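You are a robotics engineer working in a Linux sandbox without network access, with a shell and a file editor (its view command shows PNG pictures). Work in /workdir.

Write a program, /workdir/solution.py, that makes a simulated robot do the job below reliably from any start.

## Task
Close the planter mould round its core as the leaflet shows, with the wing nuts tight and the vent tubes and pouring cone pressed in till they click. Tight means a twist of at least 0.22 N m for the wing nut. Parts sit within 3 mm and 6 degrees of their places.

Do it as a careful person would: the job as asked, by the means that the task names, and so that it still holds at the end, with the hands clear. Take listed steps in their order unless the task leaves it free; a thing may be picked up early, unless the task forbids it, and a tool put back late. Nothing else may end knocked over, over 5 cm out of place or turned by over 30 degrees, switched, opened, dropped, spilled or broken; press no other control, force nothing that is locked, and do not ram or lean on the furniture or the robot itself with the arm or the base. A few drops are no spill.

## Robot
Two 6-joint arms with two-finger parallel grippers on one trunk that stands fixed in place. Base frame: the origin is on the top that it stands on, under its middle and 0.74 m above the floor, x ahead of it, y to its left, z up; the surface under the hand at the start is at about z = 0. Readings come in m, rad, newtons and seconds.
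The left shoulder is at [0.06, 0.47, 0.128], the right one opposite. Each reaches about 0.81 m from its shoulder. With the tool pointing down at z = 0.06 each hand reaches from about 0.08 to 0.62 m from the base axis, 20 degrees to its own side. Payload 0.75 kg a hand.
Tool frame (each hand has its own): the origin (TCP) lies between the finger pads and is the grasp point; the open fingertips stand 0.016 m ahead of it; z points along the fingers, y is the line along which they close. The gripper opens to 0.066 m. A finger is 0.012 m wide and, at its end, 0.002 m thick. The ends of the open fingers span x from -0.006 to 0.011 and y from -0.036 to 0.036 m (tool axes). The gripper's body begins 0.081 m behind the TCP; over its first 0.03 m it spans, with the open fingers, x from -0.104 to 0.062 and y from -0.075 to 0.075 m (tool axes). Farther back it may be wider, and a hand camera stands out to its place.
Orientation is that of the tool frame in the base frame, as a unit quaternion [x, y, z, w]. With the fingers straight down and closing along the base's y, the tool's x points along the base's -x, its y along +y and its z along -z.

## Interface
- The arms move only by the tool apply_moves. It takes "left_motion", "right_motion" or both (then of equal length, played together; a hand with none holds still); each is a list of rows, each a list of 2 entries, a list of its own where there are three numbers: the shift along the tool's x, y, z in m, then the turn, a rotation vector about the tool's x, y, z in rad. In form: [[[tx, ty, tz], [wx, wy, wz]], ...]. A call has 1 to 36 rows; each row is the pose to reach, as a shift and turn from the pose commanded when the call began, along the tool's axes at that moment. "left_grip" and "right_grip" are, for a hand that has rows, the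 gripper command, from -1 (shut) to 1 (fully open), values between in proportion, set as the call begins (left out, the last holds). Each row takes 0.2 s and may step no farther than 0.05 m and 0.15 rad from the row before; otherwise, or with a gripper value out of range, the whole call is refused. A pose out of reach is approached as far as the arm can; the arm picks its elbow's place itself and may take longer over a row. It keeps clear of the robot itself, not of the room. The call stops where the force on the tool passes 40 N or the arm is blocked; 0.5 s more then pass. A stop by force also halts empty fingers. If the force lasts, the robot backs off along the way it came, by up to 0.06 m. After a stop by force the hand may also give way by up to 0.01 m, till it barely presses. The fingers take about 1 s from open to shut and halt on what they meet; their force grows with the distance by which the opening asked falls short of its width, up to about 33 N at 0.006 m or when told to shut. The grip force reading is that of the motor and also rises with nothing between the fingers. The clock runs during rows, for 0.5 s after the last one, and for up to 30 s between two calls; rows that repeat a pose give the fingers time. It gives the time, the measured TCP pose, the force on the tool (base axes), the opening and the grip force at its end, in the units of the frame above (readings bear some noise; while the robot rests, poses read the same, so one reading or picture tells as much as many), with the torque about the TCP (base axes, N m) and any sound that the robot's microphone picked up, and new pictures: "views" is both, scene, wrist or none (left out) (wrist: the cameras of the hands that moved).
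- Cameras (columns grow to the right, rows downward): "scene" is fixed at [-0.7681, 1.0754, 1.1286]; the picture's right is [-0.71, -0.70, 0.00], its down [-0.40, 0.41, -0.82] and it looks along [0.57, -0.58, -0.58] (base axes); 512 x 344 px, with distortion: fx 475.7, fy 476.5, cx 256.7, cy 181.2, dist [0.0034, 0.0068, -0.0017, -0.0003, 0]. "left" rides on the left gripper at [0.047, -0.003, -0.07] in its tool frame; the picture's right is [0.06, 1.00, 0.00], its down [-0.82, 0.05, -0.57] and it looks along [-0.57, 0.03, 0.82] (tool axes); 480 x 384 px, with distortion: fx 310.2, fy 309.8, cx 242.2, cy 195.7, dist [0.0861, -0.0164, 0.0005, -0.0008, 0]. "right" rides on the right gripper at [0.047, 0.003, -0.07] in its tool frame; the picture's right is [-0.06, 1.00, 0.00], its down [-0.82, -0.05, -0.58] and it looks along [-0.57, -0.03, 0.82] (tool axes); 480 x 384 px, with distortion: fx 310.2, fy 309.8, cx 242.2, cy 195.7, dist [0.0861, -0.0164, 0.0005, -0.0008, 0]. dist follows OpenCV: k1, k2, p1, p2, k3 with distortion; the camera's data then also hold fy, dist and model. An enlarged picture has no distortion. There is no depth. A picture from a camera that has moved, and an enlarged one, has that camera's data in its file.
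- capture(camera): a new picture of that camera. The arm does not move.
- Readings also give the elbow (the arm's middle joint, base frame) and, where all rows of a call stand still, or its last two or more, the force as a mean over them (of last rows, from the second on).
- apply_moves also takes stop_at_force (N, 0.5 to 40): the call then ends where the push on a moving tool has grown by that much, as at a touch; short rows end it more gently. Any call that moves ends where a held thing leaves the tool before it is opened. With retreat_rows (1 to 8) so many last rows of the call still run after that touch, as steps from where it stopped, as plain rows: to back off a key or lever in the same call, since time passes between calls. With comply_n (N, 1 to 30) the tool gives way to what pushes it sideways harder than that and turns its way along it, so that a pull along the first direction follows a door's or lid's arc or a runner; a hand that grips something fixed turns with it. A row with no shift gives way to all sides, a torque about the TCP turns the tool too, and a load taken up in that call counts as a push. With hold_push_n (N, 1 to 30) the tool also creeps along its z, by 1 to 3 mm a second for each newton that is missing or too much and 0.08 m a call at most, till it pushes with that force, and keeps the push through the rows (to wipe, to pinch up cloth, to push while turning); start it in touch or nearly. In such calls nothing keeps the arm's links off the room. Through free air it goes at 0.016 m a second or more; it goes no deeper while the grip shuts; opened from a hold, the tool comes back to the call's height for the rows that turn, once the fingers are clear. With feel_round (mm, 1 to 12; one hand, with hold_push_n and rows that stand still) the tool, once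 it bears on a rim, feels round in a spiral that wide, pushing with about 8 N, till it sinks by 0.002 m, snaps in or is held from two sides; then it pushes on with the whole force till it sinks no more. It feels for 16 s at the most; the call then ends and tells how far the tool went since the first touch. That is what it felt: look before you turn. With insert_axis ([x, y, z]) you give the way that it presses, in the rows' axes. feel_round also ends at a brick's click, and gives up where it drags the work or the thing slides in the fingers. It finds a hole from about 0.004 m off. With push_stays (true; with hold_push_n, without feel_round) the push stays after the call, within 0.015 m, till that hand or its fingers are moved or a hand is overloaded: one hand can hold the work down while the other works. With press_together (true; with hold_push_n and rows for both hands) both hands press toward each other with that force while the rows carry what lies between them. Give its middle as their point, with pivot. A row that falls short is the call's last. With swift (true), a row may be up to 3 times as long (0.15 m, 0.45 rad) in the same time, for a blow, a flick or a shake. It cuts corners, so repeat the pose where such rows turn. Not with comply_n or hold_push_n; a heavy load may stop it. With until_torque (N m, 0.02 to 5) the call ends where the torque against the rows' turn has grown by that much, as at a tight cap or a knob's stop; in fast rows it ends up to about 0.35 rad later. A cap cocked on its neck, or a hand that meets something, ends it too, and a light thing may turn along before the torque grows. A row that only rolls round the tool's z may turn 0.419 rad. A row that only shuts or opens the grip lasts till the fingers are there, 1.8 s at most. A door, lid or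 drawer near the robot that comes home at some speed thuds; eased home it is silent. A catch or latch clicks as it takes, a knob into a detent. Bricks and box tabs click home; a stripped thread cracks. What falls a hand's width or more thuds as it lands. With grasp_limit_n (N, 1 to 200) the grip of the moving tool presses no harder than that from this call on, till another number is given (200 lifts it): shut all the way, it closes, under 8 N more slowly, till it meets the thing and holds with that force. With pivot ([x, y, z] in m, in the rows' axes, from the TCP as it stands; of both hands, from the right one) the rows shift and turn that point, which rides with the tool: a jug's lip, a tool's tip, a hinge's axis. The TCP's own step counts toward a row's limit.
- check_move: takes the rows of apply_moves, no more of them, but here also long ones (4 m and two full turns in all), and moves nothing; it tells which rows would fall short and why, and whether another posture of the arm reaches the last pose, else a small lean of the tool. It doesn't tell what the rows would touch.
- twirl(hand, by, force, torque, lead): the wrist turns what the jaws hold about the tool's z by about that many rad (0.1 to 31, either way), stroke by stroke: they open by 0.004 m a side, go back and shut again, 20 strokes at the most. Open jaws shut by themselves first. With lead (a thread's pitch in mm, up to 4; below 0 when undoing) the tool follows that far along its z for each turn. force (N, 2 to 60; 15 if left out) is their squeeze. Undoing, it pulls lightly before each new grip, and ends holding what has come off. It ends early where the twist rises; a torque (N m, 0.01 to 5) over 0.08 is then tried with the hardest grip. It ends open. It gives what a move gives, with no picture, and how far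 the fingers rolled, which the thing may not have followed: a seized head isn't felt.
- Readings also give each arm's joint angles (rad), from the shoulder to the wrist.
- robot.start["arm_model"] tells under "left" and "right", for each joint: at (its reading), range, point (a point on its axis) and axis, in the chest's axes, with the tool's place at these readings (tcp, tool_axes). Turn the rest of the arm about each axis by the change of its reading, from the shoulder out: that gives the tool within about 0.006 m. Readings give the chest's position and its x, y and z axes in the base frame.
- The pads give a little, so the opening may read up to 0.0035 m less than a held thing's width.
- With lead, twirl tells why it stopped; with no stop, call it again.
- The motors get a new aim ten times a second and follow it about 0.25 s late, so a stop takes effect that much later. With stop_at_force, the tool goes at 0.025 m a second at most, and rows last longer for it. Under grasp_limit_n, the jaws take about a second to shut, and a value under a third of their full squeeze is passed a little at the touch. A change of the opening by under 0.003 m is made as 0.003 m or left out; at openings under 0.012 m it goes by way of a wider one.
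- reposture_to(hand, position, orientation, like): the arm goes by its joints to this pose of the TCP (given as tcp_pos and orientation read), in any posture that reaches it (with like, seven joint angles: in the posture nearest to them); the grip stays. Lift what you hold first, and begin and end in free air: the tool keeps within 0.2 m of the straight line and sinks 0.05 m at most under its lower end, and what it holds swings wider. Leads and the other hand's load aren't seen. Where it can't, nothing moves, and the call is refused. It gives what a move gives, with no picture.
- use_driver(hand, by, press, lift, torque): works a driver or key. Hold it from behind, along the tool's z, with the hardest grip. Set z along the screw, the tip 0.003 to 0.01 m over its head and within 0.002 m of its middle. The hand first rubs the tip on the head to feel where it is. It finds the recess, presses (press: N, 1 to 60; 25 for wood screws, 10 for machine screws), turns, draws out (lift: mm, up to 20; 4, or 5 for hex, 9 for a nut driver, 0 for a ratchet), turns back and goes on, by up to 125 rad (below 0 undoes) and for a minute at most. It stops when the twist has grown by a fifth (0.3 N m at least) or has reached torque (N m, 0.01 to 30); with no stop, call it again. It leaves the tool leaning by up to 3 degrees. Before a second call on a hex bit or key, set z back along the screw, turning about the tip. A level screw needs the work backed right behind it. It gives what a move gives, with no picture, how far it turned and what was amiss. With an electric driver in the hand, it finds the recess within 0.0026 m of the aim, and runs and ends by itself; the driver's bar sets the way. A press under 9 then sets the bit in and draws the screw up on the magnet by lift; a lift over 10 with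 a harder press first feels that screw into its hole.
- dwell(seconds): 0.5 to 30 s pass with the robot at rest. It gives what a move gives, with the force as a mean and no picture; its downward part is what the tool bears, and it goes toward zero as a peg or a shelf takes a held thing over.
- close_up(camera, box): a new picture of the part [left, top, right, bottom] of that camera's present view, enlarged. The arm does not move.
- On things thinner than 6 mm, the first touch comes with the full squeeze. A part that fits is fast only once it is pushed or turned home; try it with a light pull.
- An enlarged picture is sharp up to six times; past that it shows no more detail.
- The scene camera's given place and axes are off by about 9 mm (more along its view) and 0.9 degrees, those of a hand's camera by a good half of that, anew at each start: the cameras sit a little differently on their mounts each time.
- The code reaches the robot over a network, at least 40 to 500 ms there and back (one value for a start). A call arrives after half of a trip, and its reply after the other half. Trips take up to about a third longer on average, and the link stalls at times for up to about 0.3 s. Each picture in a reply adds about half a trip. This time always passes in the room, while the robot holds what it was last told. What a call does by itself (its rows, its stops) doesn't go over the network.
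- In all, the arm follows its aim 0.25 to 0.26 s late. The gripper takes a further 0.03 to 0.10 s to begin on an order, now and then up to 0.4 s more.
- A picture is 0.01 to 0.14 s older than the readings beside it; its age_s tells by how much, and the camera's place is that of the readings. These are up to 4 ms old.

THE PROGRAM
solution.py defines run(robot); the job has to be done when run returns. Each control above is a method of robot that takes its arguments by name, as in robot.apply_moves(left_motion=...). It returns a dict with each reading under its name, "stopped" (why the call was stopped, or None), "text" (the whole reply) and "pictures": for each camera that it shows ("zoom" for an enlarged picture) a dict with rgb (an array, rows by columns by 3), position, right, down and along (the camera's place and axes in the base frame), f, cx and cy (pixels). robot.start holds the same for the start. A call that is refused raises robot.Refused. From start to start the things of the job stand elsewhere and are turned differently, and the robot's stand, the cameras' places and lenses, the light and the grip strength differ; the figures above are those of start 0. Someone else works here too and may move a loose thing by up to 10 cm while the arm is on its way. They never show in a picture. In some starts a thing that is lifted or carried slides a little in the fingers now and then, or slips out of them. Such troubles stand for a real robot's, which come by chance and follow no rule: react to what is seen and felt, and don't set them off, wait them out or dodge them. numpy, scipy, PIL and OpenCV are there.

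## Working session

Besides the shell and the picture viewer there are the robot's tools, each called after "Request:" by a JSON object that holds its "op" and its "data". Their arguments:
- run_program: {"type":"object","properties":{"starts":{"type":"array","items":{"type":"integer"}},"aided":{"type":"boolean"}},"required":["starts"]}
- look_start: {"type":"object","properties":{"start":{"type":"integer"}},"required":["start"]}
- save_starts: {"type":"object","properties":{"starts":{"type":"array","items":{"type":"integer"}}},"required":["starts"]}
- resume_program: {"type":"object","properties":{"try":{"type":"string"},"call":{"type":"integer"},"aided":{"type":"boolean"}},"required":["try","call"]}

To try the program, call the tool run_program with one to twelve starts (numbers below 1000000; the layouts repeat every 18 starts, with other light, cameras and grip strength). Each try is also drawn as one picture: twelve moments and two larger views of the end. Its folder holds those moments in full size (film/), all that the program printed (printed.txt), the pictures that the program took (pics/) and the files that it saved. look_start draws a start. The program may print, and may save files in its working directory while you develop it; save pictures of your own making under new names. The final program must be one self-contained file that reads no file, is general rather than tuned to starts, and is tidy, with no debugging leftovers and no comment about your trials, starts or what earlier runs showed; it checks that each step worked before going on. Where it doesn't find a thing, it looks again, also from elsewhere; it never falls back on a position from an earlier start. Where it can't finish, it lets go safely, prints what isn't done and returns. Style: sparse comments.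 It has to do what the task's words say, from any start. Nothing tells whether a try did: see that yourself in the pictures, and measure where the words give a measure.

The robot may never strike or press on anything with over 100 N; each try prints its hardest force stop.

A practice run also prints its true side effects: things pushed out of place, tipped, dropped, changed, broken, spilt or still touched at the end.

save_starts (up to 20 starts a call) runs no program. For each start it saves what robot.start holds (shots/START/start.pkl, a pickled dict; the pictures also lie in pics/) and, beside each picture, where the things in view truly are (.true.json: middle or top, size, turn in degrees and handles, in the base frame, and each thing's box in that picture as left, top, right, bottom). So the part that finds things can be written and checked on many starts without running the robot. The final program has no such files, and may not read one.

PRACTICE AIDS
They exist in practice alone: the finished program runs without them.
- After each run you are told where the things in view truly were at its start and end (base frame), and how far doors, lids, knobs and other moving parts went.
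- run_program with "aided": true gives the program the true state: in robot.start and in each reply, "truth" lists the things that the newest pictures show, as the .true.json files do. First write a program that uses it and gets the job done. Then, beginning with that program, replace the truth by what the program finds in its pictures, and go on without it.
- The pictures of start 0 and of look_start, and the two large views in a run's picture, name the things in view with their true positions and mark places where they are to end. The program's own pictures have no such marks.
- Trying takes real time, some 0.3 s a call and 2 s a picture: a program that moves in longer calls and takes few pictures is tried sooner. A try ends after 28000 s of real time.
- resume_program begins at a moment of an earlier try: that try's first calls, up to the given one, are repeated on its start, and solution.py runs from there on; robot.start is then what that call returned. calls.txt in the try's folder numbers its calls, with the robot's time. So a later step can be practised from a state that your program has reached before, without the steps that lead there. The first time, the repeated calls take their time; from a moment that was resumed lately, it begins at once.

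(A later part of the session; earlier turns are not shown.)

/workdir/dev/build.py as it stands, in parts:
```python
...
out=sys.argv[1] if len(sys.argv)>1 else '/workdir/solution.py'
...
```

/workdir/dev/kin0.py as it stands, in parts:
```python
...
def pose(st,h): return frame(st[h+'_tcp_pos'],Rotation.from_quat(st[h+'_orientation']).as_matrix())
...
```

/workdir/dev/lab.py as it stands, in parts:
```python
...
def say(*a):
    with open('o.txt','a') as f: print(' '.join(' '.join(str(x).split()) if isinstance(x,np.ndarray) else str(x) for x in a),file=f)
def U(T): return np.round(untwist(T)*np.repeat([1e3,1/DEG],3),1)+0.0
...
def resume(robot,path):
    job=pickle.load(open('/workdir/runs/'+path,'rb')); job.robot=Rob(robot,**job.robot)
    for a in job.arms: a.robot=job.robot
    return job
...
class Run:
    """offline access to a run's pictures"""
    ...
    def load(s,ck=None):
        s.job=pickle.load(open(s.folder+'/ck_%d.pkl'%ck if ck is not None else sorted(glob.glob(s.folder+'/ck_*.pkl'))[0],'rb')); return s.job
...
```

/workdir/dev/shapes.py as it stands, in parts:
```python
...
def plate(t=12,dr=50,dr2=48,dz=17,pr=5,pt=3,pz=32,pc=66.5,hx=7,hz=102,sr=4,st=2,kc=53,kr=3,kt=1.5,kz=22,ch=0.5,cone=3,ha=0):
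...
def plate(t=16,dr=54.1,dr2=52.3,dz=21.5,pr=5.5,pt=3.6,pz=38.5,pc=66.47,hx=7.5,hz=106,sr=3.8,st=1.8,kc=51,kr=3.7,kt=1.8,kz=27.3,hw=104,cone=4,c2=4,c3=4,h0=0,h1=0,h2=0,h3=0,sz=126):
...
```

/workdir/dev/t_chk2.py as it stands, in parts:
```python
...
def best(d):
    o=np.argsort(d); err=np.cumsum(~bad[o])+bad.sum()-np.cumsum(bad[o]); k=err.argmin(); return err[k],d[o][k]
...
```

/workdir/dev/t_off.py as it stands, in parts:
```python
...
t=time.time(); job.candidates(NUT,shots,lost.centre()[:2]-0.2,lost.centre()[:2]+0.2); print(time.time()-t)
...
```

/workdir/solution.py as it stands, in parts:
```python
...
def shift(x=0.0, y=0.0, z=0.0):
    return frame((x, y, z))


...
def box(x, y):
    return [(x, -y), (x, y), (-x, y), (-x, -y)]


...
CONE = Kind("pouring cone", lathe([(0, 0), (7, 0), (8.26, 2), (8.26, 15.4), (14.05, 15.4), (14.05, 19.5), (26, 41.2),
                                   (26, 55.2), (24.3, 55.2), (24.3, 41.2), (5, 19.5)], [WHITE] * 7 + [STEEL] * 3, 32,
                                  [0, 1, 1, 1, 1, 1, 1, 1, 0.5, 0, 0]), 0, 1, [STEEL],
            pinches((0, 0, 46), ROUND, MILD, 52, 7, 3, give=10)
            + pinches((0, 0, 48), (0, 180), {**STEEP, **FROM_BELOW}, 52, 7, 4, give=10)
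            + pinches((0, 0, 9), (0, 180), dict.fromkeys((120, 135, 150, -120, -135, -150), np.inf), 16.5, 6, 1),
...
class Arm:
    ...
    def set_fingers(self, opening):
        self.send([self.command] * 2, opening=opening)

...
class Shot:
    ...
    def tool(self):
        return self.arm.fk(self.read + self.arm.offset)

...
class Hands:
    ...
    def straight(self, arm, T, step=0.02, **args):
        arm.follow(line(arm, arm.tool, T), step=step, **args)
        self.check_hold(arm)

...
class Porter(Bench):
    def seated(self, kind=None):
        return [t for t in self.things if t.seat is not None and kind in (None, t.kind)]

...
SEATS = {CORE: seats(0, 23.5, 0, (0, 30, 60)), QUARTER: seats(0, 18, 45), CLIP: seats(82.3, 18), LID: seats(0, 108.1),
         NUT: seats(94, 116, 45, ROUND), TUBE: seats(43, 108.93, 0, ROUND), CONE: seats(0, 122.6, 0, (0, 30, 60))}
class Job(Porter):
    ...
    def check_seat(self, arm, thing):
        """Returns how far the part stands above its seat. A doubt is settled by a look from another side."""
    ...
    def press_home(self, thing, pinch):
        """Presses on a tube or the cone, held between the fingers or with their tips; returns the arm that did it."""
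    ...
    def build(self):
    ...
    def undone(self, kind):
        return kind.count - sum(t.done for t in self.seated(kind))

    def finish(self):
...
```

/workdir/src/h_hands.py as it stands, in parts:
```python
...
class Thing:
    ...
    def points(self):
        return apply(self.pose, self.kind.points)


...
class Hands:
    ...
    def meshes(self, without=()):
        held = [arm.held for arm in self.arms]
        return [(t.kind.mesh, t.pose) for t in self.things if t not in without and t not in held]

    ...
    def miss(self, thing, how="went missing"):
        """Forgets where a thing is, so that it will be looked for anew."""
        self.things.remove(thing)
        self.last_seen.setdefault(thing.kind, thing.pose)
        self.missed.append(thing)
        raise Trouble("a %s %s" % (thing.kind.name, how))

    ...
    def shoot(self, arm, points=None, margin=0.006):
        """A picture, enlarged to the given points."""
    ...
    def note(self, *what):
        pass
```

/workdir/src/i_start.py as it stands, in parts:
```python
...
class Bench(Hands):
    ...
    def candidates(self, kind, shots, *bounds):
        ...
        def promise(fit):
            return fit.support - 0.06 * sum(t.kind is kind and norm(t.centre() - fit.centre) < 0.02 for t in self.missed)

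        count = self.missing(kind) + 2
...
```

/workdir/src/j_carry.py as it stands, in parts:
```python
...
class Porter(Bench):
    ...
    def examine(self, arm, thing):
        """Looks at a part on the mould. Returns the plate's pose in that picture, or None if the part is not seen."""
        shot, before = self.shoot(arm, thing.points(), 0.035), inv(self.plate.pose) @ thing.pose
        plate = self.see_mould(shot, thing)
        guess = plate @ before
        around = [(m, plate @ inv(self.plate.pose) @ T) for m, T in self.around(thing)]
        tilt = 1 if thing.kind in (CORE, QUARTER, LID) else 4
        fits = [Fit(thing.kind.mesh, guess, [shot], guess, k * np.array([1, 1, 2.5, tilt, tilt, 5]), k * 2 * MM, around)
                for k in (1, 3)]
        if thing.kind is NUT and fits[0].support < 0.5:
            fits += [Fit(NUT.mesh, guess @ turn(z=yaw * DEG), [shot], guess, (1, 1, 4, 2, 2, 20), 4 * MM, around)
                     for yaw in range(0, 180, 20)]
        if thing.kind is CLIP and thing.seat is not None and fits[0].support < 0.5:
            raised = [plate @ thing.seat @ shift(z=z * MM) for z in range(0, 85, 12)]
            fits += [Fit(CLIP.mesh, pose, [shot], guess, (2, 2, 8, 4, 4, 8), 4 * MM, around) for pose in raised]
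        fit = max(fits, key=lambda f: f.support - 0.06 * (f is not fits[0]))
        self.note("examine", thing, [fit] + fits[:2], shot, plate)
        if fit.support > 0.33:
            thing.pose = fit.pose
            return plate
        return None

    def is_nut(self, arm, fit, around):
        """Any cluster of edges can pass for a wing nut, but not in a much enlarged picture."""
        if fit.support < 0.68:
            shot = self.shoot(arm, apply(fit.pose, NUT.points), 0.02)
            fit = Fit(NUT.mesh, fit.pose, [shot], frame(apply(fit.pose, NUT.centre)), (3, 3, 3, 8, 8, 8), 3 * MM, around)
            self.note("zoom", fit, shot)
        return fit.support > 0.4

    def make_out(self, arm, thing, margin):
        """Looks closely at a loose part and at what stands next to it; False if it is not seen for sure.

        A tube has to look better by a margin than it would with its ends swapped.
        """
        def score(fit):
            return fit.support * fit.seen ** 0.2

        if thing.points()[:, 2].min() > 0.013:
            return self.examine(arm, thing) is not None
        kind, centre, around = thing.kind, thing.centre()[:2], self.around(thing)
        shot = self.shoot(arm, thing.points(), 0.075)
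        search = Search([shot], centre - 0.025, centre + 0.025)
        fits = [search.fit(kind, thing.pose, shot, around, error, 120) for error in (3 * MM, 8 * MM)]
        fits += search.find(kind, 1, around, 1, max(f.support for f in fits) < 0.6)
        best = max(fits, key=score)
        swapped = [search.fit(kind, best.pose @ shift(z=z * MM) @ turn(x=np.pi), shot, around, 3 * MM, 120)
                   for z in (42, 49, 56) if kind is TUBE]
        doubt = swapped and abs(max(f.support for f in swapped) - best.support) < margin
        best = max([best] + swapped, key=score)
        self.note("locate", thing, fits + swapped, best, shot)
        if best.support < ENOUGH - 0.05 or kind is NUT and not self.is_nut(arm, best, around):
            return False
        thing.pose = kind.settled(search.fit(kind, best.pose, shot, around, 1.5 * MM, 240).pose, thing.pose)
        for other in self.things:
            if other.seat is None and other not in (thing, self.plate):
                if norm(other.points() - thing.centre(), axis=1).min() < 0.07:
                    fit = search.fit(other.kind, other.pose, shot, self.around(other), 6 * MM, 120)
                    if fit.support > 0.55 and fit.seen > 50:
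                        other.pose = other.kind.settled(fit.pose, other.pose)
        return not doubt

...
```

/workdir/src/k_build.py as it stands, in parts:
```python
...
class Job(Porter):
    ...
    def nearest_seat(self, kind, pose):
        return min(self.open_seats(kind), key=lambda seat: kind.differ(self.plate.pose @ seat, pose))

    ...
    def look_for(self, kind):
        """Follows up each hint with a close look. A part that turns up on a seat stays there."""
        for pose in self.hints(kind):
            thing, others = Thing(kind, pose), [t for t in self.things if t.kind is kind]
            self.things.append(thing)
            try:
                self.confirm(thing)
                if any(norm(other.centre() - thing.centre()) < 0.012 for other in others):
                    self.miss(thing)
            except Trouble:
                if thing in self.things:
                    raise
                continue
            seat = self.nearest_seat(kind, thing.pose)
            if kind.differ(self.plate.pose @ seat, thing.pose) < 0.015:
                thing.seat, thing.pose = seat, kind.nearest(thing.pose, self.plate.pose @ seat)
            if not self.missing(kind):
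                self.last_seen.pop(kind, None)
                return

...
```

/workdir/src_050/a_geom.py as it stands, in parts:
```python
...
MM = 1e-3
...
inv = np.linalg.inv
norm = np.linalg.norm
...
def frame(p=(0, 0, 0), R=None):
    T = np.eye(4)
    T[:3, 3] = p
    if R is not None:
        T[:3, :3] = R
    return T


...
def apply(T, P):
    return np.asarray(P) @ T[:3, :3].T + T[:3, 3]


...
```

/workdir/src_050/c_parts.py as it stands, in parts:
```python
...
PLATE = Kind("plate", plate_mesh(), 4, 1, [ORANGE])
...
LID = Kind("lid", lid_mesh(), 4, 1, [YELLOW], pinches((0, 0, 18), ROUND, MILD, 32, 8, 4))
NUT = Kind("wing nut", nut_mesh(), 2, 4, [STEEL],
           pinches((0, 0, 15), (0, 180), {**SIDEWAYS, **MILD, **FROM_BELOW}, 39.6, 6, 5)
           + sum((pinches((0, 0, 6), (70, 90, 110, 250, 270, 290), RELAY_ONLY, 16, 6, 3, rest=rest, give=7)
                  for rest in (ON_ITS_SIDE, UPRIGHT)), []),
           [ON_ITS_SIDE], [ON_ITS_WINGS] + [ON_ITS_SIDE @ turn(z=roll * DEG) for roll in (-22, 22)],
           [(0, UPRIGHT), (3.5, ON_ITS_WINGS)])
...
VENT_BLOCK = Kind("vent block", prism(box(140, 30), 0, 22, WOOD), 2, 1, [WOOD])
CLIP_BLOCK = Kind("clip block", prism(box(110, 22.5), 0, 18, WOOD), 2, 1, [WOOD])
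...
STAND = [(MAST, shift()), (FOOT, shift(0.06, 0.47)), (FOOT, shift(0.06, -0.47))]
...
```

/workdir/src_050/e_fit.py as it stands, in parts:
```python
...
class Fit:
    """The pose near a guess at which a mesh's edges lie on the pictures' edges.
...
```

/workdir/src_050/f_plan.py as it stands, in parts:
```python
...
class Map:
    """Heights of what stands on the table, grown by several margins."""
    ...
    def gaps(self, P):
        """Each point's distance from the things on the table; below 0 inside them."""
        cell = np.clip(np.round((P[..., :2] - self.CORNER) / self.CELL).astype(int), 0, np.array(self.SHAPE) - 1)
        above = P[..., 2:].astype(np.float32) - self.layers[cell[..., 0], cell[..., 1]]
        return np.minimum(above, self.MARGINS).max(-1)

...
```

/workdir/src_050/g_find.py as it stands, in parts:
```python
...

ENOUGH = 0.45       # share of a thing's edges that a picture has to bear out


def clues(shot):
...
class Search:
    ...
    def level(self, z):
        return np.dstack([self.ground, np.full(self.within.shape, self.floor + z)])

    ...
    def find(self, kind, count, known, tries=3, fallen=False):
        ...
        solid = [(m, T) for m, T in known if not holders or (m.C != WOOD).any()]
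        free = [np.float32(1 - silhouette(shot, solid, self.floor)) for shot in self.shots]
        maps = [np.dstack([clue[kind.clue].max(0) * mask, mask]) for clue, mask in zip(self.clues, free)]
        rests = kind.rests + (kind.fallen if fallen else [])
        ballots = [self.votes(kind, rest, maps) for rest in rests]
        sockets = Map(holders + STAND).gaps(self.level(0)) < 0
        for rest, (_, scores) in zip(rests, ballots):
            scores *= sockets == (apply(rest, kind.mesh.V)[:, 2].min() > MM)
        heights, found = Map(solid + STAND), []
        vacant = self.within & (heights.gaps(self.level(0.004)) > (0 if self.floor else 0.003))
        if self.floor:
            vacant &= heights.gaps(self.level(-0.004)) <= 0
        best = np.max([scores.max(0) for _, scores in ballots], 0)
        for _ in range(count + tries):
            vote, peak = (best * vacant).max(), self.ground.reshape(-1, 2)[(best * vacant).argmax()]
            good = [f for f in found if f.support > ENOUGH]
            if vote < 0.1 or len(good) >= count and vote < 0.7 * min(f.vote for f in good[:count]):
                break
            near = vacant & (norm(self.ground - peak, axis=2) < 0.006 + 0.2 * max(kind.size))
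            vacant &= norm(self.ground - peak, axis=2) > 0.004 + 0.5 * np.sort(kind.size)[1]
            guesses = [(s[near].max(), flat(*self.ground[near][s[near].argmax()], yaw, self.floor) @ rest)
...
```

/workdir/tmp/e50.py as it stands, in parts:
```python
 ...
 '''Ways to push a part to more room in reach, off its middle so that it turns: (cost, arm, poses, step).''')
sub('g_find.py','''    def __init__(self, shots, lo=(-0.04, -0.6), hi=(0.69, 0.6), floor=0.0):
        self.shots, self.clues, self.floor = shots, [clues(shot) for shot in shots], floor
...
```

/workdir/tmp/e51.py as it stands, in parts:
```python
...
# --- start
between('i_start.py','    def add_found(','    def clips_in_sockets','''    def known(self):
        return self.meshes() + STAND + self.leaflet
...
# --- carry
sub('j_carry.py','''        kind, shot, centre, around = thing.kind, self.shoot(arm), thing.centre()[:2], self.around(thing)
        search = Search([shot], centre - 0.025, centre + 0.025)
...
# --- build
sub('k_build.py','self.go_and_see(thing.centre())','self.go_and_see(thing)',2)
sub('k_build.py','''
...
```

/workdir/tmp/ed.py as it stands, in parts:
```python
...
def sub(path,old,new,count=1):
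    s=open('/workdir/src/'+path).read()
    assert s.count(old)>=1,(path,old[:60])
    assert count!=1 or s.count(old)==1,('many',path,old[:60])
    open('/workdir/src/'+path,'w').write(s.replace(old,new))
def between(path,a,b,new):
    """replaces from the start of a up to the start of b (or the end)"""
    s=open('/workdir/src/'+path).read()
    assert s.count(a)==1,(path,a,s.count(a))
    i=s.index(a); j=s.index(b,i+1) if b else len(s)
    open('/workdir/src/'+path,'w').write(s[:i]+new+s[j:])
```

```bash
cd /workdir/tmp; cat > e53.py <<'E'
from ed import *
between('j_carry.py','    def is_nut(','    def make_out(','''    def is_nut(self, arm, pose, around):
        """Any cluster of edges can pass for a wing nut, but not in a much enlarged picture."""
        shot = self.shoot(arm, apply(pose, NUT.points), 0.025)
        fit = Fit(NUT.mesh, pose, [shot], frame(apply(pose, NUT.centre)), (3, 3, 3, 8, 8, 8), 3 * MM, around)
        self.note("zoom", fit, shot)
        return fit.support > ENOUGH and fit.seen > 100

''')
sub('j_carry.py','''        if thing.points()[:, 2].min() > 0.013:
            return self.examine(arm, thing) is not None
        kind, centre, around = thing.kind, thing.centre()[:2], self.around(thing)
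''','''        kind, centre, around = thing.kind, thing.centre()[:2], self.around(thing)
        if thing.points()[:, 2].min() > 0.013:
            return self.examine(arm, thing) is not None and (kind is not NUT or self.is_nut(arm, thing.pose, around))
''')
sub('j_carry.py','''        if best.support < ENOUGH - 0.05 or kind is NUT and not self.is_nut(arm, best, around):
            return False
''','''        unsure = kind is NUT and (best.support < 0.68 or best.seen < 80)
        if best.support < ENOUGH - 0.05 or unsure and not self.is_nut(arm, best.pose, around):
            return False
''')
sub('j_carry.py','        if fit.support > 0.33:\n','        if fit.support > 0.33 and fit.seen > 35:\n')
sub('g_find.py','''        heights, found = Map(solid + STAND), []
        vacant = self.within & (heights.gaps(self.level(0.004)) > (0 if self.floor else 0.003))
        if self.floor:
            vacant &= heights.gaps(self.level(-0.004)) <= 0
''','''        vacant, found = self.within & (Map(solid + STAND).gaps(self.level(0.004)) > (0 if self.floor else 0.003)), []
        if self.floor:
            heights = Map([(m, T) for m, T in known if m in SHELVES])
            vacant &= heights.gaps(self.level(-0.004)) <= 0
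''')
sub('g_find.py','''has to bear out
''','''has to bear out
SHELVES = [kind.mesh for kind in (PLATE, LID, VENT_BLOCK, CLIP_BLOCK)]      # what a dropped part may lie on
''')
sub('i_start.py','''            return fit.support - 0.06 * sum(t.kind is kind and norm(t.centre() - fit.centre) < 0.02 for t in self.missed)
''','''            misses = sum(t.kind is kind and norm(t.centre() - fit.centre) < 0.02 for t in self.missed)
            return fit.support - 0.06 * misses
''')
sub('k_build.py','''                if thing in self.things:
                    raise
                continue
''','''                if thing in self.things:
                    self.miss(thing, "could not be looked at")
                continue
''')
E
python e53.py; cd ..; grep -n "class Mesh" -A22 src/*.py | head -50; timeout 300 python dev/t_off.py 2>&1 | tail -12
```

```text
src/a_geom.py:99:class Mesh:
src/a_geom.py-100-    """Triangles with a colour each; edges (i, j, face, face) with the weight they get in a fit."""
src/a_geom.py-101-
src/a_geom.py-102-    def __init__(self, V, F, C, E, W):
src/a_geom.py-103-        self.V, self.F, self.C, self.E, self.W = V, F, C, E, W
src/a_geom.py-104-        self.N = unit(np.cross(V[F[:, 1]] - V[F[:, 0]], V[F[:, 2]] - V[F[:, 0]]))
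src/a_geom.py-105-        a, b = E[:, 2], E[:, 3]
src/a_geom.py-106-        self.crease = ((self.N[a] * self.N[b]).sum(1) < 0.8) | (a == b) | (C[a] != C[b])
src/a_geom.py-107-
src/a_geom.py-108-    def __add__(self, o):
src/a_geom.py-109-        nv, nf = len(self.V), len(self.F)
src/a_geom.py-110-        return Mesh(np.r_[self.V, o.V], np.r_[self.F, o.F + nv], np.r_[self.C, o.C],
src/a_geom.py-111-                    np.r_[self.E, o.E + [nv, nv, nf, nf]], np.r_[self.W, o.W])
src/a_geom.py-112-
src/a_geom.py-113-    def moved(self, T):
src/a_geom.py-114-        return Mesh(apply(T, self.V), self.F, self.C, self.E, self.W)
src/a_geom.py-115-
src/a_geom.py-116-    def round_z(self, n):
src/a_geom.py-117-        out = self
src/a_geom.py-118-        for k in range(1, n):
src/a_geom.py-119-            out = out + self.moved(turn(z=2 * np.pi * k / n))
src/a_geom.py-120-        return out
src/a_geom.py-121-
candidates 0.63 v0.57 (0.523,-0.291,0.007)|0.61 v0.58 (0.335,-0.186,0.009)|0.61 v0.46 (0.442,-0.278,0.009)
10.8521568775177
046_start55 ['0.23/97@1.8', '0.57/5@1.7']
046_start57 ['0.64/16@1.9', '0.27/115@1.8']
046_start61 ['0.48/3@1.8', '0.27/2@1.8']
046_start65 ['0.35/2@1.8', '0.19/1@1.8']
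046_start69 ['0.00/0@1.6', '0.20/34@1.6']
```

```bash
cd /workdir; cat > dev/t_look.py <<'E'
import sys; sys.path.insert(0,'/workdir/dev')
from lab import *
@guarded
def run(robot,box):
    job=resume(robot,'046_start57/ck_13.pkl'); box.append(job)
    job.missed=[]; job.last_seen={}
    nut=[t for t in job.things if t.kind is NUT and t.seat is None][0]
    say('real nut',np.round(nut.centre(),3))
    nut.pose=shift(*(np.array([0.42,0.33,0])-nut.centre()*[1,1,0]))@nut.pose
    orig=Job.lower_nut; once=[]
    def lower_nut(self,arm,seat):
        orig(self,arm,seat)
        if not once:
            once.append(1); arm.set_fingers(0.055); self.straight.__func__
            thing,arm.held=arm.held,None; thing.pose=arm.tool@arm.hold; self.miss(thing)
    Job.lower_nut=lower_nut
    try:
        job.build()
        cone=job.seated(CONE)[0]
        job.unclicked=lambda:1
        arm=job.press_home(cone,False); say('after',arm.gap); job.check_seat(arm,cone)
    except Trouble as t: say('GAVE UP',t)
    job.finish(); say('LEFT',[(k.name,job.undone(k)) for k in SEATS if job.undone(k)])
E
python dev/build.py; awk 'length>120' solution.py; python dev/flakes.py solution.py | grep -v "unused local"; python -c "import solution"; cp solution.py tmp/sol_053.py; rm -rf src_053; cp -r src src_053; cp dev/t_look.py solution.py
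```

```text
/workdir/solution.py 2360 lines; longest 120
unused globals ['k', 'run']
unused methods []
unused attrs []
```

Request:
{"op": "resume_program", "data": {"try": "046_start57", "call": 575, "aided": true}}

```text
start 57: the program ran to its end; ended at 2202 s after 415 calls; force stops 0; side effects: none; picture: runs/053_start57/film.png
truly, at the start (base frame, m): mould plate middle [0.285, 0.02, 0.063], turned 167.0 degrees; mould core middle [0.47, -0.034, 0.035], turned -32.0 degrees; mould quarter middle [0.231, 0.221, 0.045], turned -58.0 degrees; flange clip middle [0.253, 0.387, 0.047], turned 95.0 degrees; mould quarter middle [0.022, 0.331, 0.045], turned 49.0 degrees; flange clip middle [0.305, 0.391, 0.047], turned 95.0 degrees; mould quarter middle [0.408, 0.23, 0.045], turned -45.0 degrees; flange clip middle [0.357, 0.396, 0.047], turned 95.0 degrees; mould quarter middle [0.597, 0.331, 0.045], turned -50.0 degrees; flange clip middle [0.408, 0.401, 0.047], turned 95.0 degrees; mould lid middle [0.152, -0.24, 0.015], turned 31.0 degrees; wing nut middle [0.51, -0.267, 0.009], turned -19.0 degrees; vent tube middle [0.332, -0.348, 0.007], turned 136.0 degrees; wing nut middle [0.327, -0.148, 0.009], turned -91.0 degrees; vent tube middle [0.309, -0.265, 0.007], turned -132.0 degrees; wing nut middle [0.517, -0.102, 0.009], turned 174.0 degrees
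truly, at the end (base frame, m): mould plate middle [0.285, 0.02, 0.063], turned 167.0 degrees; mould core middle [0.285, 0.021, 0.058], turned -15.0 degrees; mould quarter middle [0.317, -0.031, 0.063], turned -57.0 degrees; flange clip middle [0.265, -0.061, 0.06], turned -104.0 degrees; mould quarter middle [0.234, -0.012, 0.063], turned -149.0 degrees; mould quarter middle [0.253, 0.072, 0.063], turned 122.0 degrees; flange clip middle [0.204, 0.039, 0.06], turned 167.0 degrees; mould quarter middle [0.336, 0.053, 0.063], turned 32.0 degrees; flange clip middle [0.365, 0.001, 0.06], turned -12.0 degrees; mould lid middle [0.285, 0.021, 0.123], turned 77.0 degrees; wing nut middle [0.335, -0.06, 0.128], turned 151.0 degrees; vent tube middle [0.243, 0.031, 0.134], turned -127.0 degrees; wing nut middle [0.235, 0.1, 0.128], turned 13.0 degrees; vent tube middle [0.327, 0.011, 0.134], turned -99.0 degrees; wing nut middle [0.365, 0.07, 0.128], turned -96.0 degrees; vent tube middle [0.275, -0.021, 0.134], turned -110.0 degrees
Setback with the wing nut: a wing nut went missing.
Setback with the wing nut: a wing nut went missing.
```

```bash
cd /workdir; cp tmp/sol_053.py solution.py; cut -c1-220 runs/053_start57/o.txt | grep -v "stroke\|twist\|mould \|held" | head -120; tail -8 runs/053_start57/o.txt | cut -c1-200; uptime; ps aux --sort=-%cpu | head -5
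```

```text
real nut [0.154 0.139 0.011]
== step 13 wing nut call 575 t=0
  plans [inf] [24]
  relay (np.float64(12.2), 'left', array([365. , 165.2,  13.3,   0. , 156.7,  88.6]))
  take wing nut left [0.42 0.33 0.011] -0.39 [ 0.24 -0.97 0.09] inf
  locate ['0.07/110', '0.14/120', '0.18/120', '0.16/120'] [ -5.9 24.1 1.1 -123.9 41.4 77. ]
  locate ['0.04/102', '0.07/96'] [ 9. 12.7 0.1 0.2 -0.3 26.6]
  TROUBLE a wing nut went missing
    truth []
== step 13 wing nut call 581 t=1284
  candidates wing nut 0.70 (0.426,0.399,0.009)|0.53 (0.235,0.132,0.028)|0.43 (0.250,0.129,0.028)
  locate ['0.19/48', '0.35/48', '0.32/88'] [ 14. 8.7 -0.1 49.9 -13.7 -37.8]
  examine 0.15/192 [-1.2 0. -0.2 -0.2 6.3 -0.5] 0.15/192 [-1.2 0. -0.2 -0.2 6.3 -0.5] 0.16/212 [ 1.1 -1.1 10.9 -40.3 7.8 -10.8]
  examine 0.21/177 [ -2.5 -1. -2.1 -0.7 -1.6 102.5] 0.15/198 [ 1. -0.8 0.6 1.4 5.2 1.9] 0.18/220 [ 2.4 0.1 2.5 -22.2 32.3 25.9]
  candidates wing nut 0.71 (0.158,0.136,0.009)|0.68 (0.440,-0.228,0.009)|0.61 (0.438,-0.142,0.007)|0.52 (0.321,0.121,0.028)|0.49 (0.161,-0.045,0.028)|0.48 (0.369,-0.058,0.028)
  locate ['0.76/119', '0.43/104', '0.74/119'] [-0.7 1.1 -0.2 -1.3 -0.5 2.9]
  plans [inf] [10]
  relay (np.float64(13.2), 'left', array([474.9, 253.5,  13.3, 117.7, -31.5, -17.8]))
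  take wing nut left [0.158 0.137 0.009] -0.0 [ 0.47 -0.87 -0.17] inf
  locate ['0.74/120', '0.74/120', '0.76/120'] [ 0.4 -0.3 -0.3 -1.4 -1.2 -0.3]
  at [ 0.9 1. 0.1 0.3 -0.2 0. ]
  gap 0.0125 33.1
  plans [1.7] [22]
  take wing nut left [0.47 0.245 0.007] -0.52 [-0. -0.97 -0.26] 0
  locate ['0.39/120', '0.41/120', '0.79/120'] [ 7.6 0.4 2.7 -36.7 -1.3 -5.6]
  plans [inf] [13]
  relay (np.float64(11.9), 'left', array([443.5, 249.9,  13.3, 107.9, -62.3, -35.3]))
  take wing nut left [0.477 0.245 0.01 ] 0.0 [-0.24 -0.97 0.09] inf
  locate ['0.77/108', '0.78/108', '0.82/120'] [ 1.6 -0.2 -1.1 -0.1 0.9 0.4]
  at [-0.7 1. 0.3 -0.3 0. 0. ]
  gap 0.0139 32.8
  plans [1.7] [22]
  take wing nut left [0.435 0.245 0.007] -0.52 [-0. -0.97 -0.26] 0
  locate ['0.30/120', '0.70/120', '0.46/103', '0.40/120'] [-8. 5.9 -0.2 -1. 0.3 17.3]
  plans [1.7] [28]
  take wing nut left [0.426 0.251 0.008] -0.52 [-0. -0.97 -0.26] 0
  locate ['0.64/120', '0.64/120', '0.46/120', '0.45/101'] [-0.6 0.9 0.3 -2.1 -0.4 4.4]
  zoom 0.69/220
  at [ 1. -1.3 -5.5 0.6 -0.2 0.6]
  gap 0.0388 32.5
  off [-9.9 -5.1 -6.1] [ 0.8 -1.1 -1.7]
  off [ 1.2 -0.2 -0.5] [ 0.3 -0.2 0.2]
  height [-0.3 -0.4 1.3] [ 0.7 -0.1 5.8]
   [670 apply_moves]  the left tool went since the first touch: [0.0001, -0.0001, -0.0007]
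  height [-0.2 -0.6 -6.7] [ 4.3 -2.6 -0.5]
  gone 6.5
  seen in [-0.2 -0.7 -5.5 -0.3 -0.2 -0.9] True
  TROUBLE a wing nut went missing
    truth []
== step 13 wing nut call 673 t=1498
  examine 0.51/220 [ 0.7 0.6 1. -0.6 -1.9 -0.8] 0.51/220 [ 0.7 0.6 1. -0.6 -1.9 -0.8] 0.40/191 [ -1.4 -7.9 -11.2 -12.9 10.5 -2.3]
  zoom 0.29/220
  candidates wing nut 0.73 (0.464,0.229,0.009)|0.64 (0.516,0.057,0.009)|0.55 (0.214,0.125,0.028)|0.65 (0.359,0.060,0.127)|0.50 (0.404,0.093,0.028)|0.49 (0.487,0.219,0.009)|0.46 (0.362,0.084,0.125)
  locate ['0.03/113', '0.05/102'] [ 15.3 -5.2 0.2 -5.2 3.1 -10.1]
  locate ['0.06/119', '0.12/110', '0.32/116'] [ 27.4 18.5 0. 10.8 -13.1 0.5]
  examine 0.19/220 [ -1.7 1.7 -10.8 -20.6 -0.4 11.1] 0.11/204 [ 0.3 -0.8 -2.9 2.5 -2.9 -7.6] 0.19/220 [ -1.7 1.7 -10.8 -20.6 -0.4 11.1]
  examine 0.61/203 [ 5.5 -7.4 8.7 -0.2 -0.1 -1.2] 0.12/191 [ 0.8 -1. 1.2 3.7 -0.3 2.7] 0.61/203 [ 5.5 -7.4 8.7 -0.2 -0.1 -1.2]
  zoom 0.61/220
  examine 0.66/195 [ 0.5 0.7 10.3 -1. -0.5 -1.5] 0.66/195 [ 0.5 0.7 10.3 -1. -0.5 -1.5] 0.67/197 [ 0.7 0.7 10.7 -1. -0.5 -1.6]
   [724 apply_moves] stopped in row 13 (left hand): the torque grew by the amount asked; the commanded pose is now the measured one stopped in row 13 (left hand): the torque grew by the amount asked; the commanded pose i
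  examine 0.61/220 [ 0. 0.5 1.1 -1.7 -0.9 131.4] 0.61/220 [ 0. 0.5 1.1 -1.7 -0.9 131.4] 0.60/220 [ -0.1 0.2 1.9 -2. -0.8 131.3]
== step 14 vent tube call 731 t=1659
  plans [ 0.3 0.3 0.9 10.8] [95, 105, 87, 14]
  take vent tube right [ 0.351 -0.43 0.006] 0.0 [-0. -0.97 -0.26] 0
  locate ['0.88/90', '0.88/90', '0.88/89', '0.48/99', '0.53/104', '0.68/105'] [-0.9 2.5 0.1 0.2 -0.6 0.4]
  at [ 0.2 -0.9 -0.3 -0.1 0. 0.1]
  gap 0.0116 33.2
  off [ -4. 2.1 -10.8] [0.2 0.3 0.2]
  off [ 0.8 -0.7 0.4] [-0.6 -0.8 -0.4]
  height [ 1.9 -0.5 2.6] [ 1.3 -1.5 5. ]
  height [ 0.6 -1.8 -9.9] [2.7 1.5 0. ]
  gone 9.6
  seen in [-1.2 -2.5 -8.5 -7. 0.7 -0.6] True
  height [ 0.3 -1.9 -2. ] [2.7 1.5 0. ]
  examine 0.54/97 [ 0.5 0.4 3.3 0. -0.1 -0.2] 0.54/97 [ 0.5 0.4 3.3 0. -0.1 -0.2] 0.47/82 [ 3. 3.5 -4.2 8.1 -6. 5.1]
   [768 apply_moves]  heard: snap
  pressed 16 [275.3 -17.8 158.6] [-1.8 -3.6 -4.5] 0.0114
  examine 0.60/84 [ 0.1 -0.1 1.9 -0.6 0.1 0. ] 0.60/84 [ 0.1 -0.1 1.9 -0.6 0.1 0. ] 0.43/85 [ 2.6 3.9 -5.4 8.6 -5. -1.7]
== step 15 vent tube call 772 t=1736
  plans [ 0.5 3.3 17.6] [105, 87, 14]
  take vent tube right [ 0.331 -0.35 0.006] -0.0 [-0. -0.87 -0.5 ] 0
  locate ['0.60/80', '0.60/79', '0.77/96', '0.39/88', '0.61/80', '0.70/79'] [ -2.4 0.2 0. 0.3 0.2 -179.6]
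  locate ['0.80/81', '0.79/81', '0.78/81', '0.57/76', '0.57/76', '0.55/73'] [-0.7 0.3 -0.1 -0.1 0.7 -0.5]
  plans [ 0.6 3.3 17.6] [103, 87, 14]
  take vent tube right [ 0.328 -0.35 0.006] -0.0 [-0. -0.87 -0.5 ] 0
  locate ['0.81/81', '0.81/81', '0.81/81', '0.46/91', '0.60/99', '0.60/99'] [-1.2 1.6 -0.1 0.9 -0.3 0.2]
  at [ 0.6 0.2 -0.5 0.1 -0.3 0. ]
  gap 0.0116 33.0
  off [ 2.7 -1.5 -12.5] [-0.3 -0.5 -0.4]
  off [ 0.1 -0.1 0.2] [-0.5 0.6 0.1]
  height [-1. 1.1 4. ] [-2.2 -8.3 5.1]
  height [-0.6 -1.9 -8.7] [-1.4 -2. -1. ]
  gone 8.4
  seen in [ 0.3 2.5 -6.4 -1.1 -1.7 0.7] False
  off [ 0.7 0.1 -10. ] [-2.8 1.6 -0.8]
  off [-1.3 -0.6 0.5] [ 0.5 -0.3 -0.2]
  height [ 0.5 -0.3 2.8] [-0.6 -2.8 7.3]
   [804 apply_moves]  the right tool went since the first touch: [-0.0012, 0.0007, -0.0061]
  height [ -0.6 0.6 -10.2] [-1. -2.9 -2. ]
  gone 9.8
  seen in [ 0.4 3.2 -6.8 2.1 0.8 -1.8] True
  height [-3. -0.2 1.4] [-1. -2.9 -2. ]
  examine 0.64/98 [ 0.7 0. 3. -0.3 0.1 -0.2] 0.64/98 [ 0.7 0. 3. -0.3 0.1 -0.2] 0.67/97 [ 0.9 0. 3.9 -0.2 0.2 -0.1]
   [819 apply_moves]  heard: snap
  pressed 16 [241.5 26.7 161.2] [-4.6 9.5 -7.4] 0.0114
  examine 0.65/99 [ 0.5 -0.3 1.5 -0.3 0.1 -0.4] 0.65/99 [ 0.5 -0.3 1.5 -0.3 0.1 -0.4] 0.68/99 [ 0.8 -0.3 2.8 -0.4 0.3 3.1]
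== step 16 vent tube call 823 t=1846
  plans [3.3 inf] [87, 14]
  take vent tube right [ 0.305 -0.264 0.006] -0.0 [-0. -0.97 -0.26] 0
  locate ['0.80/92', '0.81/92', '0.81/92', '0.41/102', '0.50/102', '0.61/109'] [ 0.8 -1. 0.4 -0.1 -0.2 0.6]
  at [ 0.4 -1. -0.9 0. -0.1 0.6]
  gap 0.0116 32.9
  off [-2.3 -1.3 -9.7] [-0.5 -0. 0.4]
  off [ 0.5 -1. -0.1] [-0.2 -0.1 -0.2]
  height [0. 0.2 1.4] [ 1.9 -0.4 6.6]
   [844 apply_moves]  the right tool went since the first touch: [0.0018, -0.0053, 0.0004]
  height [ 2. -5.5 -5. ] [ 2. 2.6 -1.7]
  gone 4.7
  off [ 0.6 4.9 -8.3] [-0.3 -0.7 -5.7]
  off [ 1.3 -5. -0.4] [-9.9 -1. 0.3]
  pressed 20 [281.9 17.7 168.9] [-2.1 1. -1. ] 0.0149
  pressed 25 [282.3 16.8 168.2] [-2. 3.2 -2.6] 0.0142
  pressed 30 [283.1 15.5 168. ] [-0.3 -0.5 -2.2] 0.0136
after 0.0
  mould 0.67/88 [ 0. 0.3 0.5 -0.1 0. -0.1]
  examine 0.85/179 [-0.3 0.2 0.8 0.2 0. -0.3] 0.85/179 [-0.3 0.2 0.8 0.2 0. -0.3] 0.85/179 [-0.5 0.3 0.9 0.3 0.1 -0.6]
LEFT []
calls 990 sim 2202 wall 2411 in calls 2335 cpu 83
 15:28:28 up 21:09,  0 users,  load average: 0.18, 0.05, 0.01
USER       PID %CPU %MEM    VSZ   RSS TTY      STAT START   TIME COMMAND
root      3521  0.4  0.0      0     0 ?        I    03:36   3:02 [kdamond.0]
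root         1  0.3  0.3  68372 16136 ?        S<Ll Dec25   4:19 /process_api --firecracker-init --addr 0.0.0.0:2024 --max-ws-buffer-size 32768 --block-local-connections --log-vsock-port 5002 --control-vsock-port 5001 --listen-vsock-port 2024 --tcp-readiness-only --auth-required
root     12511  0.0  0.0      0     0 ?        I    11:27   0:02 [kworker/0:0-virtio_vsock]
```

```bash
cd /workdir; cut -c1-170 runs/053_start57/o.txt | grep -v "stroke\|twist\|mould \|held" | sed -n '121,175p'; ls runs/053_start57/ | grep "_z\|d_067" | tr '\n' ' '; cat > tmp/z.py <<'E'
import sys; sys.path.insert(0,'/workdir/dev')
from lab import *
R=Run('053_start57'); job=pickle.load(open(R.folder+'/ck_13_673.pkl','rb')); R.job=job
ns=sorted(n for n in R.pics if 673<n<680); print(ns)
seat=job.plate.pose@job.nearest_seat(NUT,job.last_seen[NUT])@shift(z=0.008)
for n in ns[:2]:
    shot=R.shot(n); out=[]
    for e,sp in ((1,(1,1,1,3,3,3)),(1.5,(3,3,3,8,8,8)),(2,(1,1,2.5,4,4,5)),(3,(3,3,3,8,8,8))):
        f=Fit(NUT.mesh,seat,[shot],frame(apply(seat,NUT.centre)),sp,e*MM,job.meshes()); out.append(('%.2f/%d'%(f.support,f.seen),U(inv(seat)@f.pose)))
    print(n,out)
E
timeout 60 python tmp/z.py
```

```text
  height [-0.2 0.6 2.6] [-1.4 -1.1 4.9]
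   [857 apply_moves]  the right tool went since the first touch: [0.0007, 0.0031, -0.0023]
  height [ 0.7 3.9 -10.5] [4. 2. 0.7]
  gone 10.3
  seen in [-0.7 0.7 -9.3 8.1 -0.6 0.3] True
  height [1. 4.1 0.2] [4. 2. 0.7]
  examine 0.71/102 [ 0.3 -1. 3.6 -0.1 0.4 0.4] 0.71/102 [ 0.3 -1. 3.6 -0.1 0.4 0.4] 0.54/88 [ 3.3 -4.3 -0.7 -7.1 -6. 6.8]
   [871 apply_moves]  heard: snap
  pressed 16 [324.8 10. 157.9] [-6.5 9.2 -1. ] 0.0114
  examine 0.70/101 [ 0.2 -0.7 1.9 0. 0.4 0.2] 0.70/101 [ 0.2 -0.7 1.9 0. 0.4 0.2] 0.54/87 [ 2.9 -3.5 -2.6 -6.4 -5.9 1.7]
== step 17 vent tube call 875 t=1959
  plans [inf] [14]
  relay (np.float64(6.0), 'right', array([ 167.2, -196.2,    6.4,   29.6, -110.4, -110.4]))
  take vent tube right [ 0.459 -0.185 0.006] -0.0 [ 0. -0.97 -0.26] 8
  locate ['0.77/88', '0.76/88', '0.91/96', '0.61/96', '0.64/96', '0.78/87'] [ 1.7 6.2 -0.3 -1.4 2. 179.2]
  plans [inf] [5]
  relay (np.float64(6.7), 'right', array([ 120. , -164.5,    6.4,    0. ,  127.3,  127.3]))
  take vent tube right [ 0.461 -0.179 0.006] -0.0 [ 0. -1. -0.] inf
  locate ['0.76/99', '0.76/100', '0.82/100', '0.36/101', '0.52/105', '0.57/102'] [ 0.4 -0.3 0. 0.2 -1.8 0.5]
  at [ 1.4 0.1 1. -0.2 0.1 -0.1]
  gap 0.0114 33.6
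  plans [0.3] [82]
  take vent tube left [ 0.12 -0.14 0.006] 0.0 [-0. -0.97 -0.26] 0
  locate ['0.19/93', '0.85/91', '0.85/91', '0.51/98', '0.52/100', '0.67/105'] [ 3.5 -0.3 -0.7 0.7 0.4 -30.3]
  plans [2.8] [80]
  take vent tube left [ 0.124 -0.141 0.005] -0.0 [-0. -0.97 -0.26] 0
  locate ['0.85/87', '0.85/87', '0.85/88', '0.49/100', '0.55/102', '0.66/105'] [0.4 0.4 0.8 2.8 3.1 0.1]
  at [ 0.5 -0.2 1.6 0.3 -0.3 -0.1]
  gap 0.0114 32.6
  off [ 0.7 2.9 -10.1] [ 3.3 -1.8 -0.1]
  off [0.1 0.6 0.1] [ 0.2 0.2 -0.3]
  height [-1. -1.1 4.7] [-3. 2.8 7. ]
   [910 apply_moves]  the left tool went since the first touch: [0.0106, -0.003, -0.001]
  height [ 9.8 -4.1 -3.5] [-3.5 2.7 -1.5]
  gone 3.3
  off [-10.5 4.8 -9.2] [0.5 0.2 0.7]
  off [-0.2 -0.1 -0.8] [ 0.1 0.2 -0.2]
  height [-0.1 -0.1 3.4] [-1.6 4. 6.6]
  height [-1. 0.7 -8.9] [ 0.7 0. -0.9]
  gone 8.5
  seen in [-0.4 0.5 -7.7 -0.3 -1.4 0.1] False
  height [-1.5 1.6 0.8] [ 0.7 0. -0.9]
  examine 0.69/97 [-0.3 0.2 3.8 0.3 -0.3 0.3] 0.69/97 [-0.3 0.2 3.8 0.3 -0.3 0.3] 0.71/98 [-0.6 0.4 5. 0.1 -0.4 0.8]
   [932 apply_moves]  heard: snap
  pressed 16 [292.8 58.5 157.7] [-2.8 4.7 -6.1] 0.0116
  examine 0.69/99 [-0.3 0.4 2.2 0.3 -0.3 -0.1] 0.69/99 [-0.3 0.4 2.2 0.3 -0.3 -0.1] 0.71/97 [-0.6 0.7 3.7 0.2 -0.5 0.1]
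== step 18 pouring cone call 936 t=2094
  plans [1.3] [43]
  take pouring cone right [ 0.204 -0.482 0.029] 1.0 [-0.49 0.09 -0.87] 0.8
  locate ['0.96/92', '0.96/92', '0.96/92'] [0.7 0.7 0.2 0. 0. 2.6]
  at [-0.1 -0.7 1.5 0. 0.1 -0.2]
  gap 0.0464 31.8
  off [ 1.8 0.8 -12.7] [-0. 0.4 -0.5]
  off [-0.4 -0.5 -0.2] [ 0.1 0.5 -0.1]
  height [-1.2 1. 2.6] [ 9.6 12.2 4.8]
d_0650_z.jpg d_0672_m.jpg d_0675_m.jpg d_0675_x.jpg d_0676_z.jpg d_0693_z.jpg [675, 676, 678]
675 [('0.12/220', array([-0.4,  0.6,  0. ,  1.6, -0.1,  0.7])), ('0.14/220', array([-0.1,  1.6,  1. ,  3.7, -1.5,  0.3])), ('0.13/220', array([-0.4,  0.4,  0.7,  1.3,  0.4,  2.2])), ('0.14/220', array([-1.7, -1.1, -1. ,  2.1,  4.2,  5.4]))]
676 [('0.21/220', array([-0.6,  0. , -0.4, -0.9, -0.6,  0.6])), ('0.31/201', array([  0.8,  -1.8, -11.3,   0.7,  -2.6,  -0.7])), ('0.19/220', array([ 0.6, -0.7, -3. , -1.2, -3.9,  0.7])), ('0.22/220', array([  0.4,  -4.3,  -0.4, -14.5,  -3.9,   0.8]))]
```

```bash
cd /workdir/tmp; cat > e54.py <<'E'
from ed import *
between('j_carry.py','    def is_nut(','    def make_out(','''    def is_nut(self, arm, pose, around):
        """Any cluster of edges can pass for a wing nut, but not in a much enlarged picture."""
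        shot, axes = self.shoot(arm, apply(pose, NUT.points), 0.025), frame(apply(pose, NUT.centre))
        fits = [Fit(NUT.mesh, pose, [shot], axes, (3, 3, 3, 8, 8, 8), error * MM, around) for error in (1.5, 3)]
        self.note("zoom", fits[0], shot)
        return any(fit.support > ENOUGH and fit.seen > 100 for fit in fits)

''')
E
python e54.py; cd ..; python dev/build.py; awk 'length>120' solution.py; python dev/flakes.py solution.py | grep -v "unused local"; python -c "import solution"; cp solution.py tmp/sol_054.py; rm -rf src_054; cp -r src src_054; grep -n "note\|open(\|pickle\|truth" solution.py | head; grep -n -A6 "def is_nut" solution.py
```

```text
/workdir/solution.py 2360 lines; longest 120
unused globals ['k', 'run']
unused methods []
unused attrs []
1715:    def is_nut(self, arm, pose, around):
1716-        """Any cluster of edges can pass for a wing nut, but not in a much enlarged picture."""
1717-        shot, axes = self.shoot(arm, apply(pose, NUT.points), 0.025), frame(apply(pose, NUT.centre))
1718-        fits = [Fit(NUT.mesh, pose, [shot], axes, (3, 3, 3, 8, 8, 8), error * MM, around) for error in (1.5, 3)]
1719-        return any(fit.support > ENOUGH and fit.seen > 100 for fit in fits)
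1720-
1721-    def make_out(self, arm, thing, margin):
```

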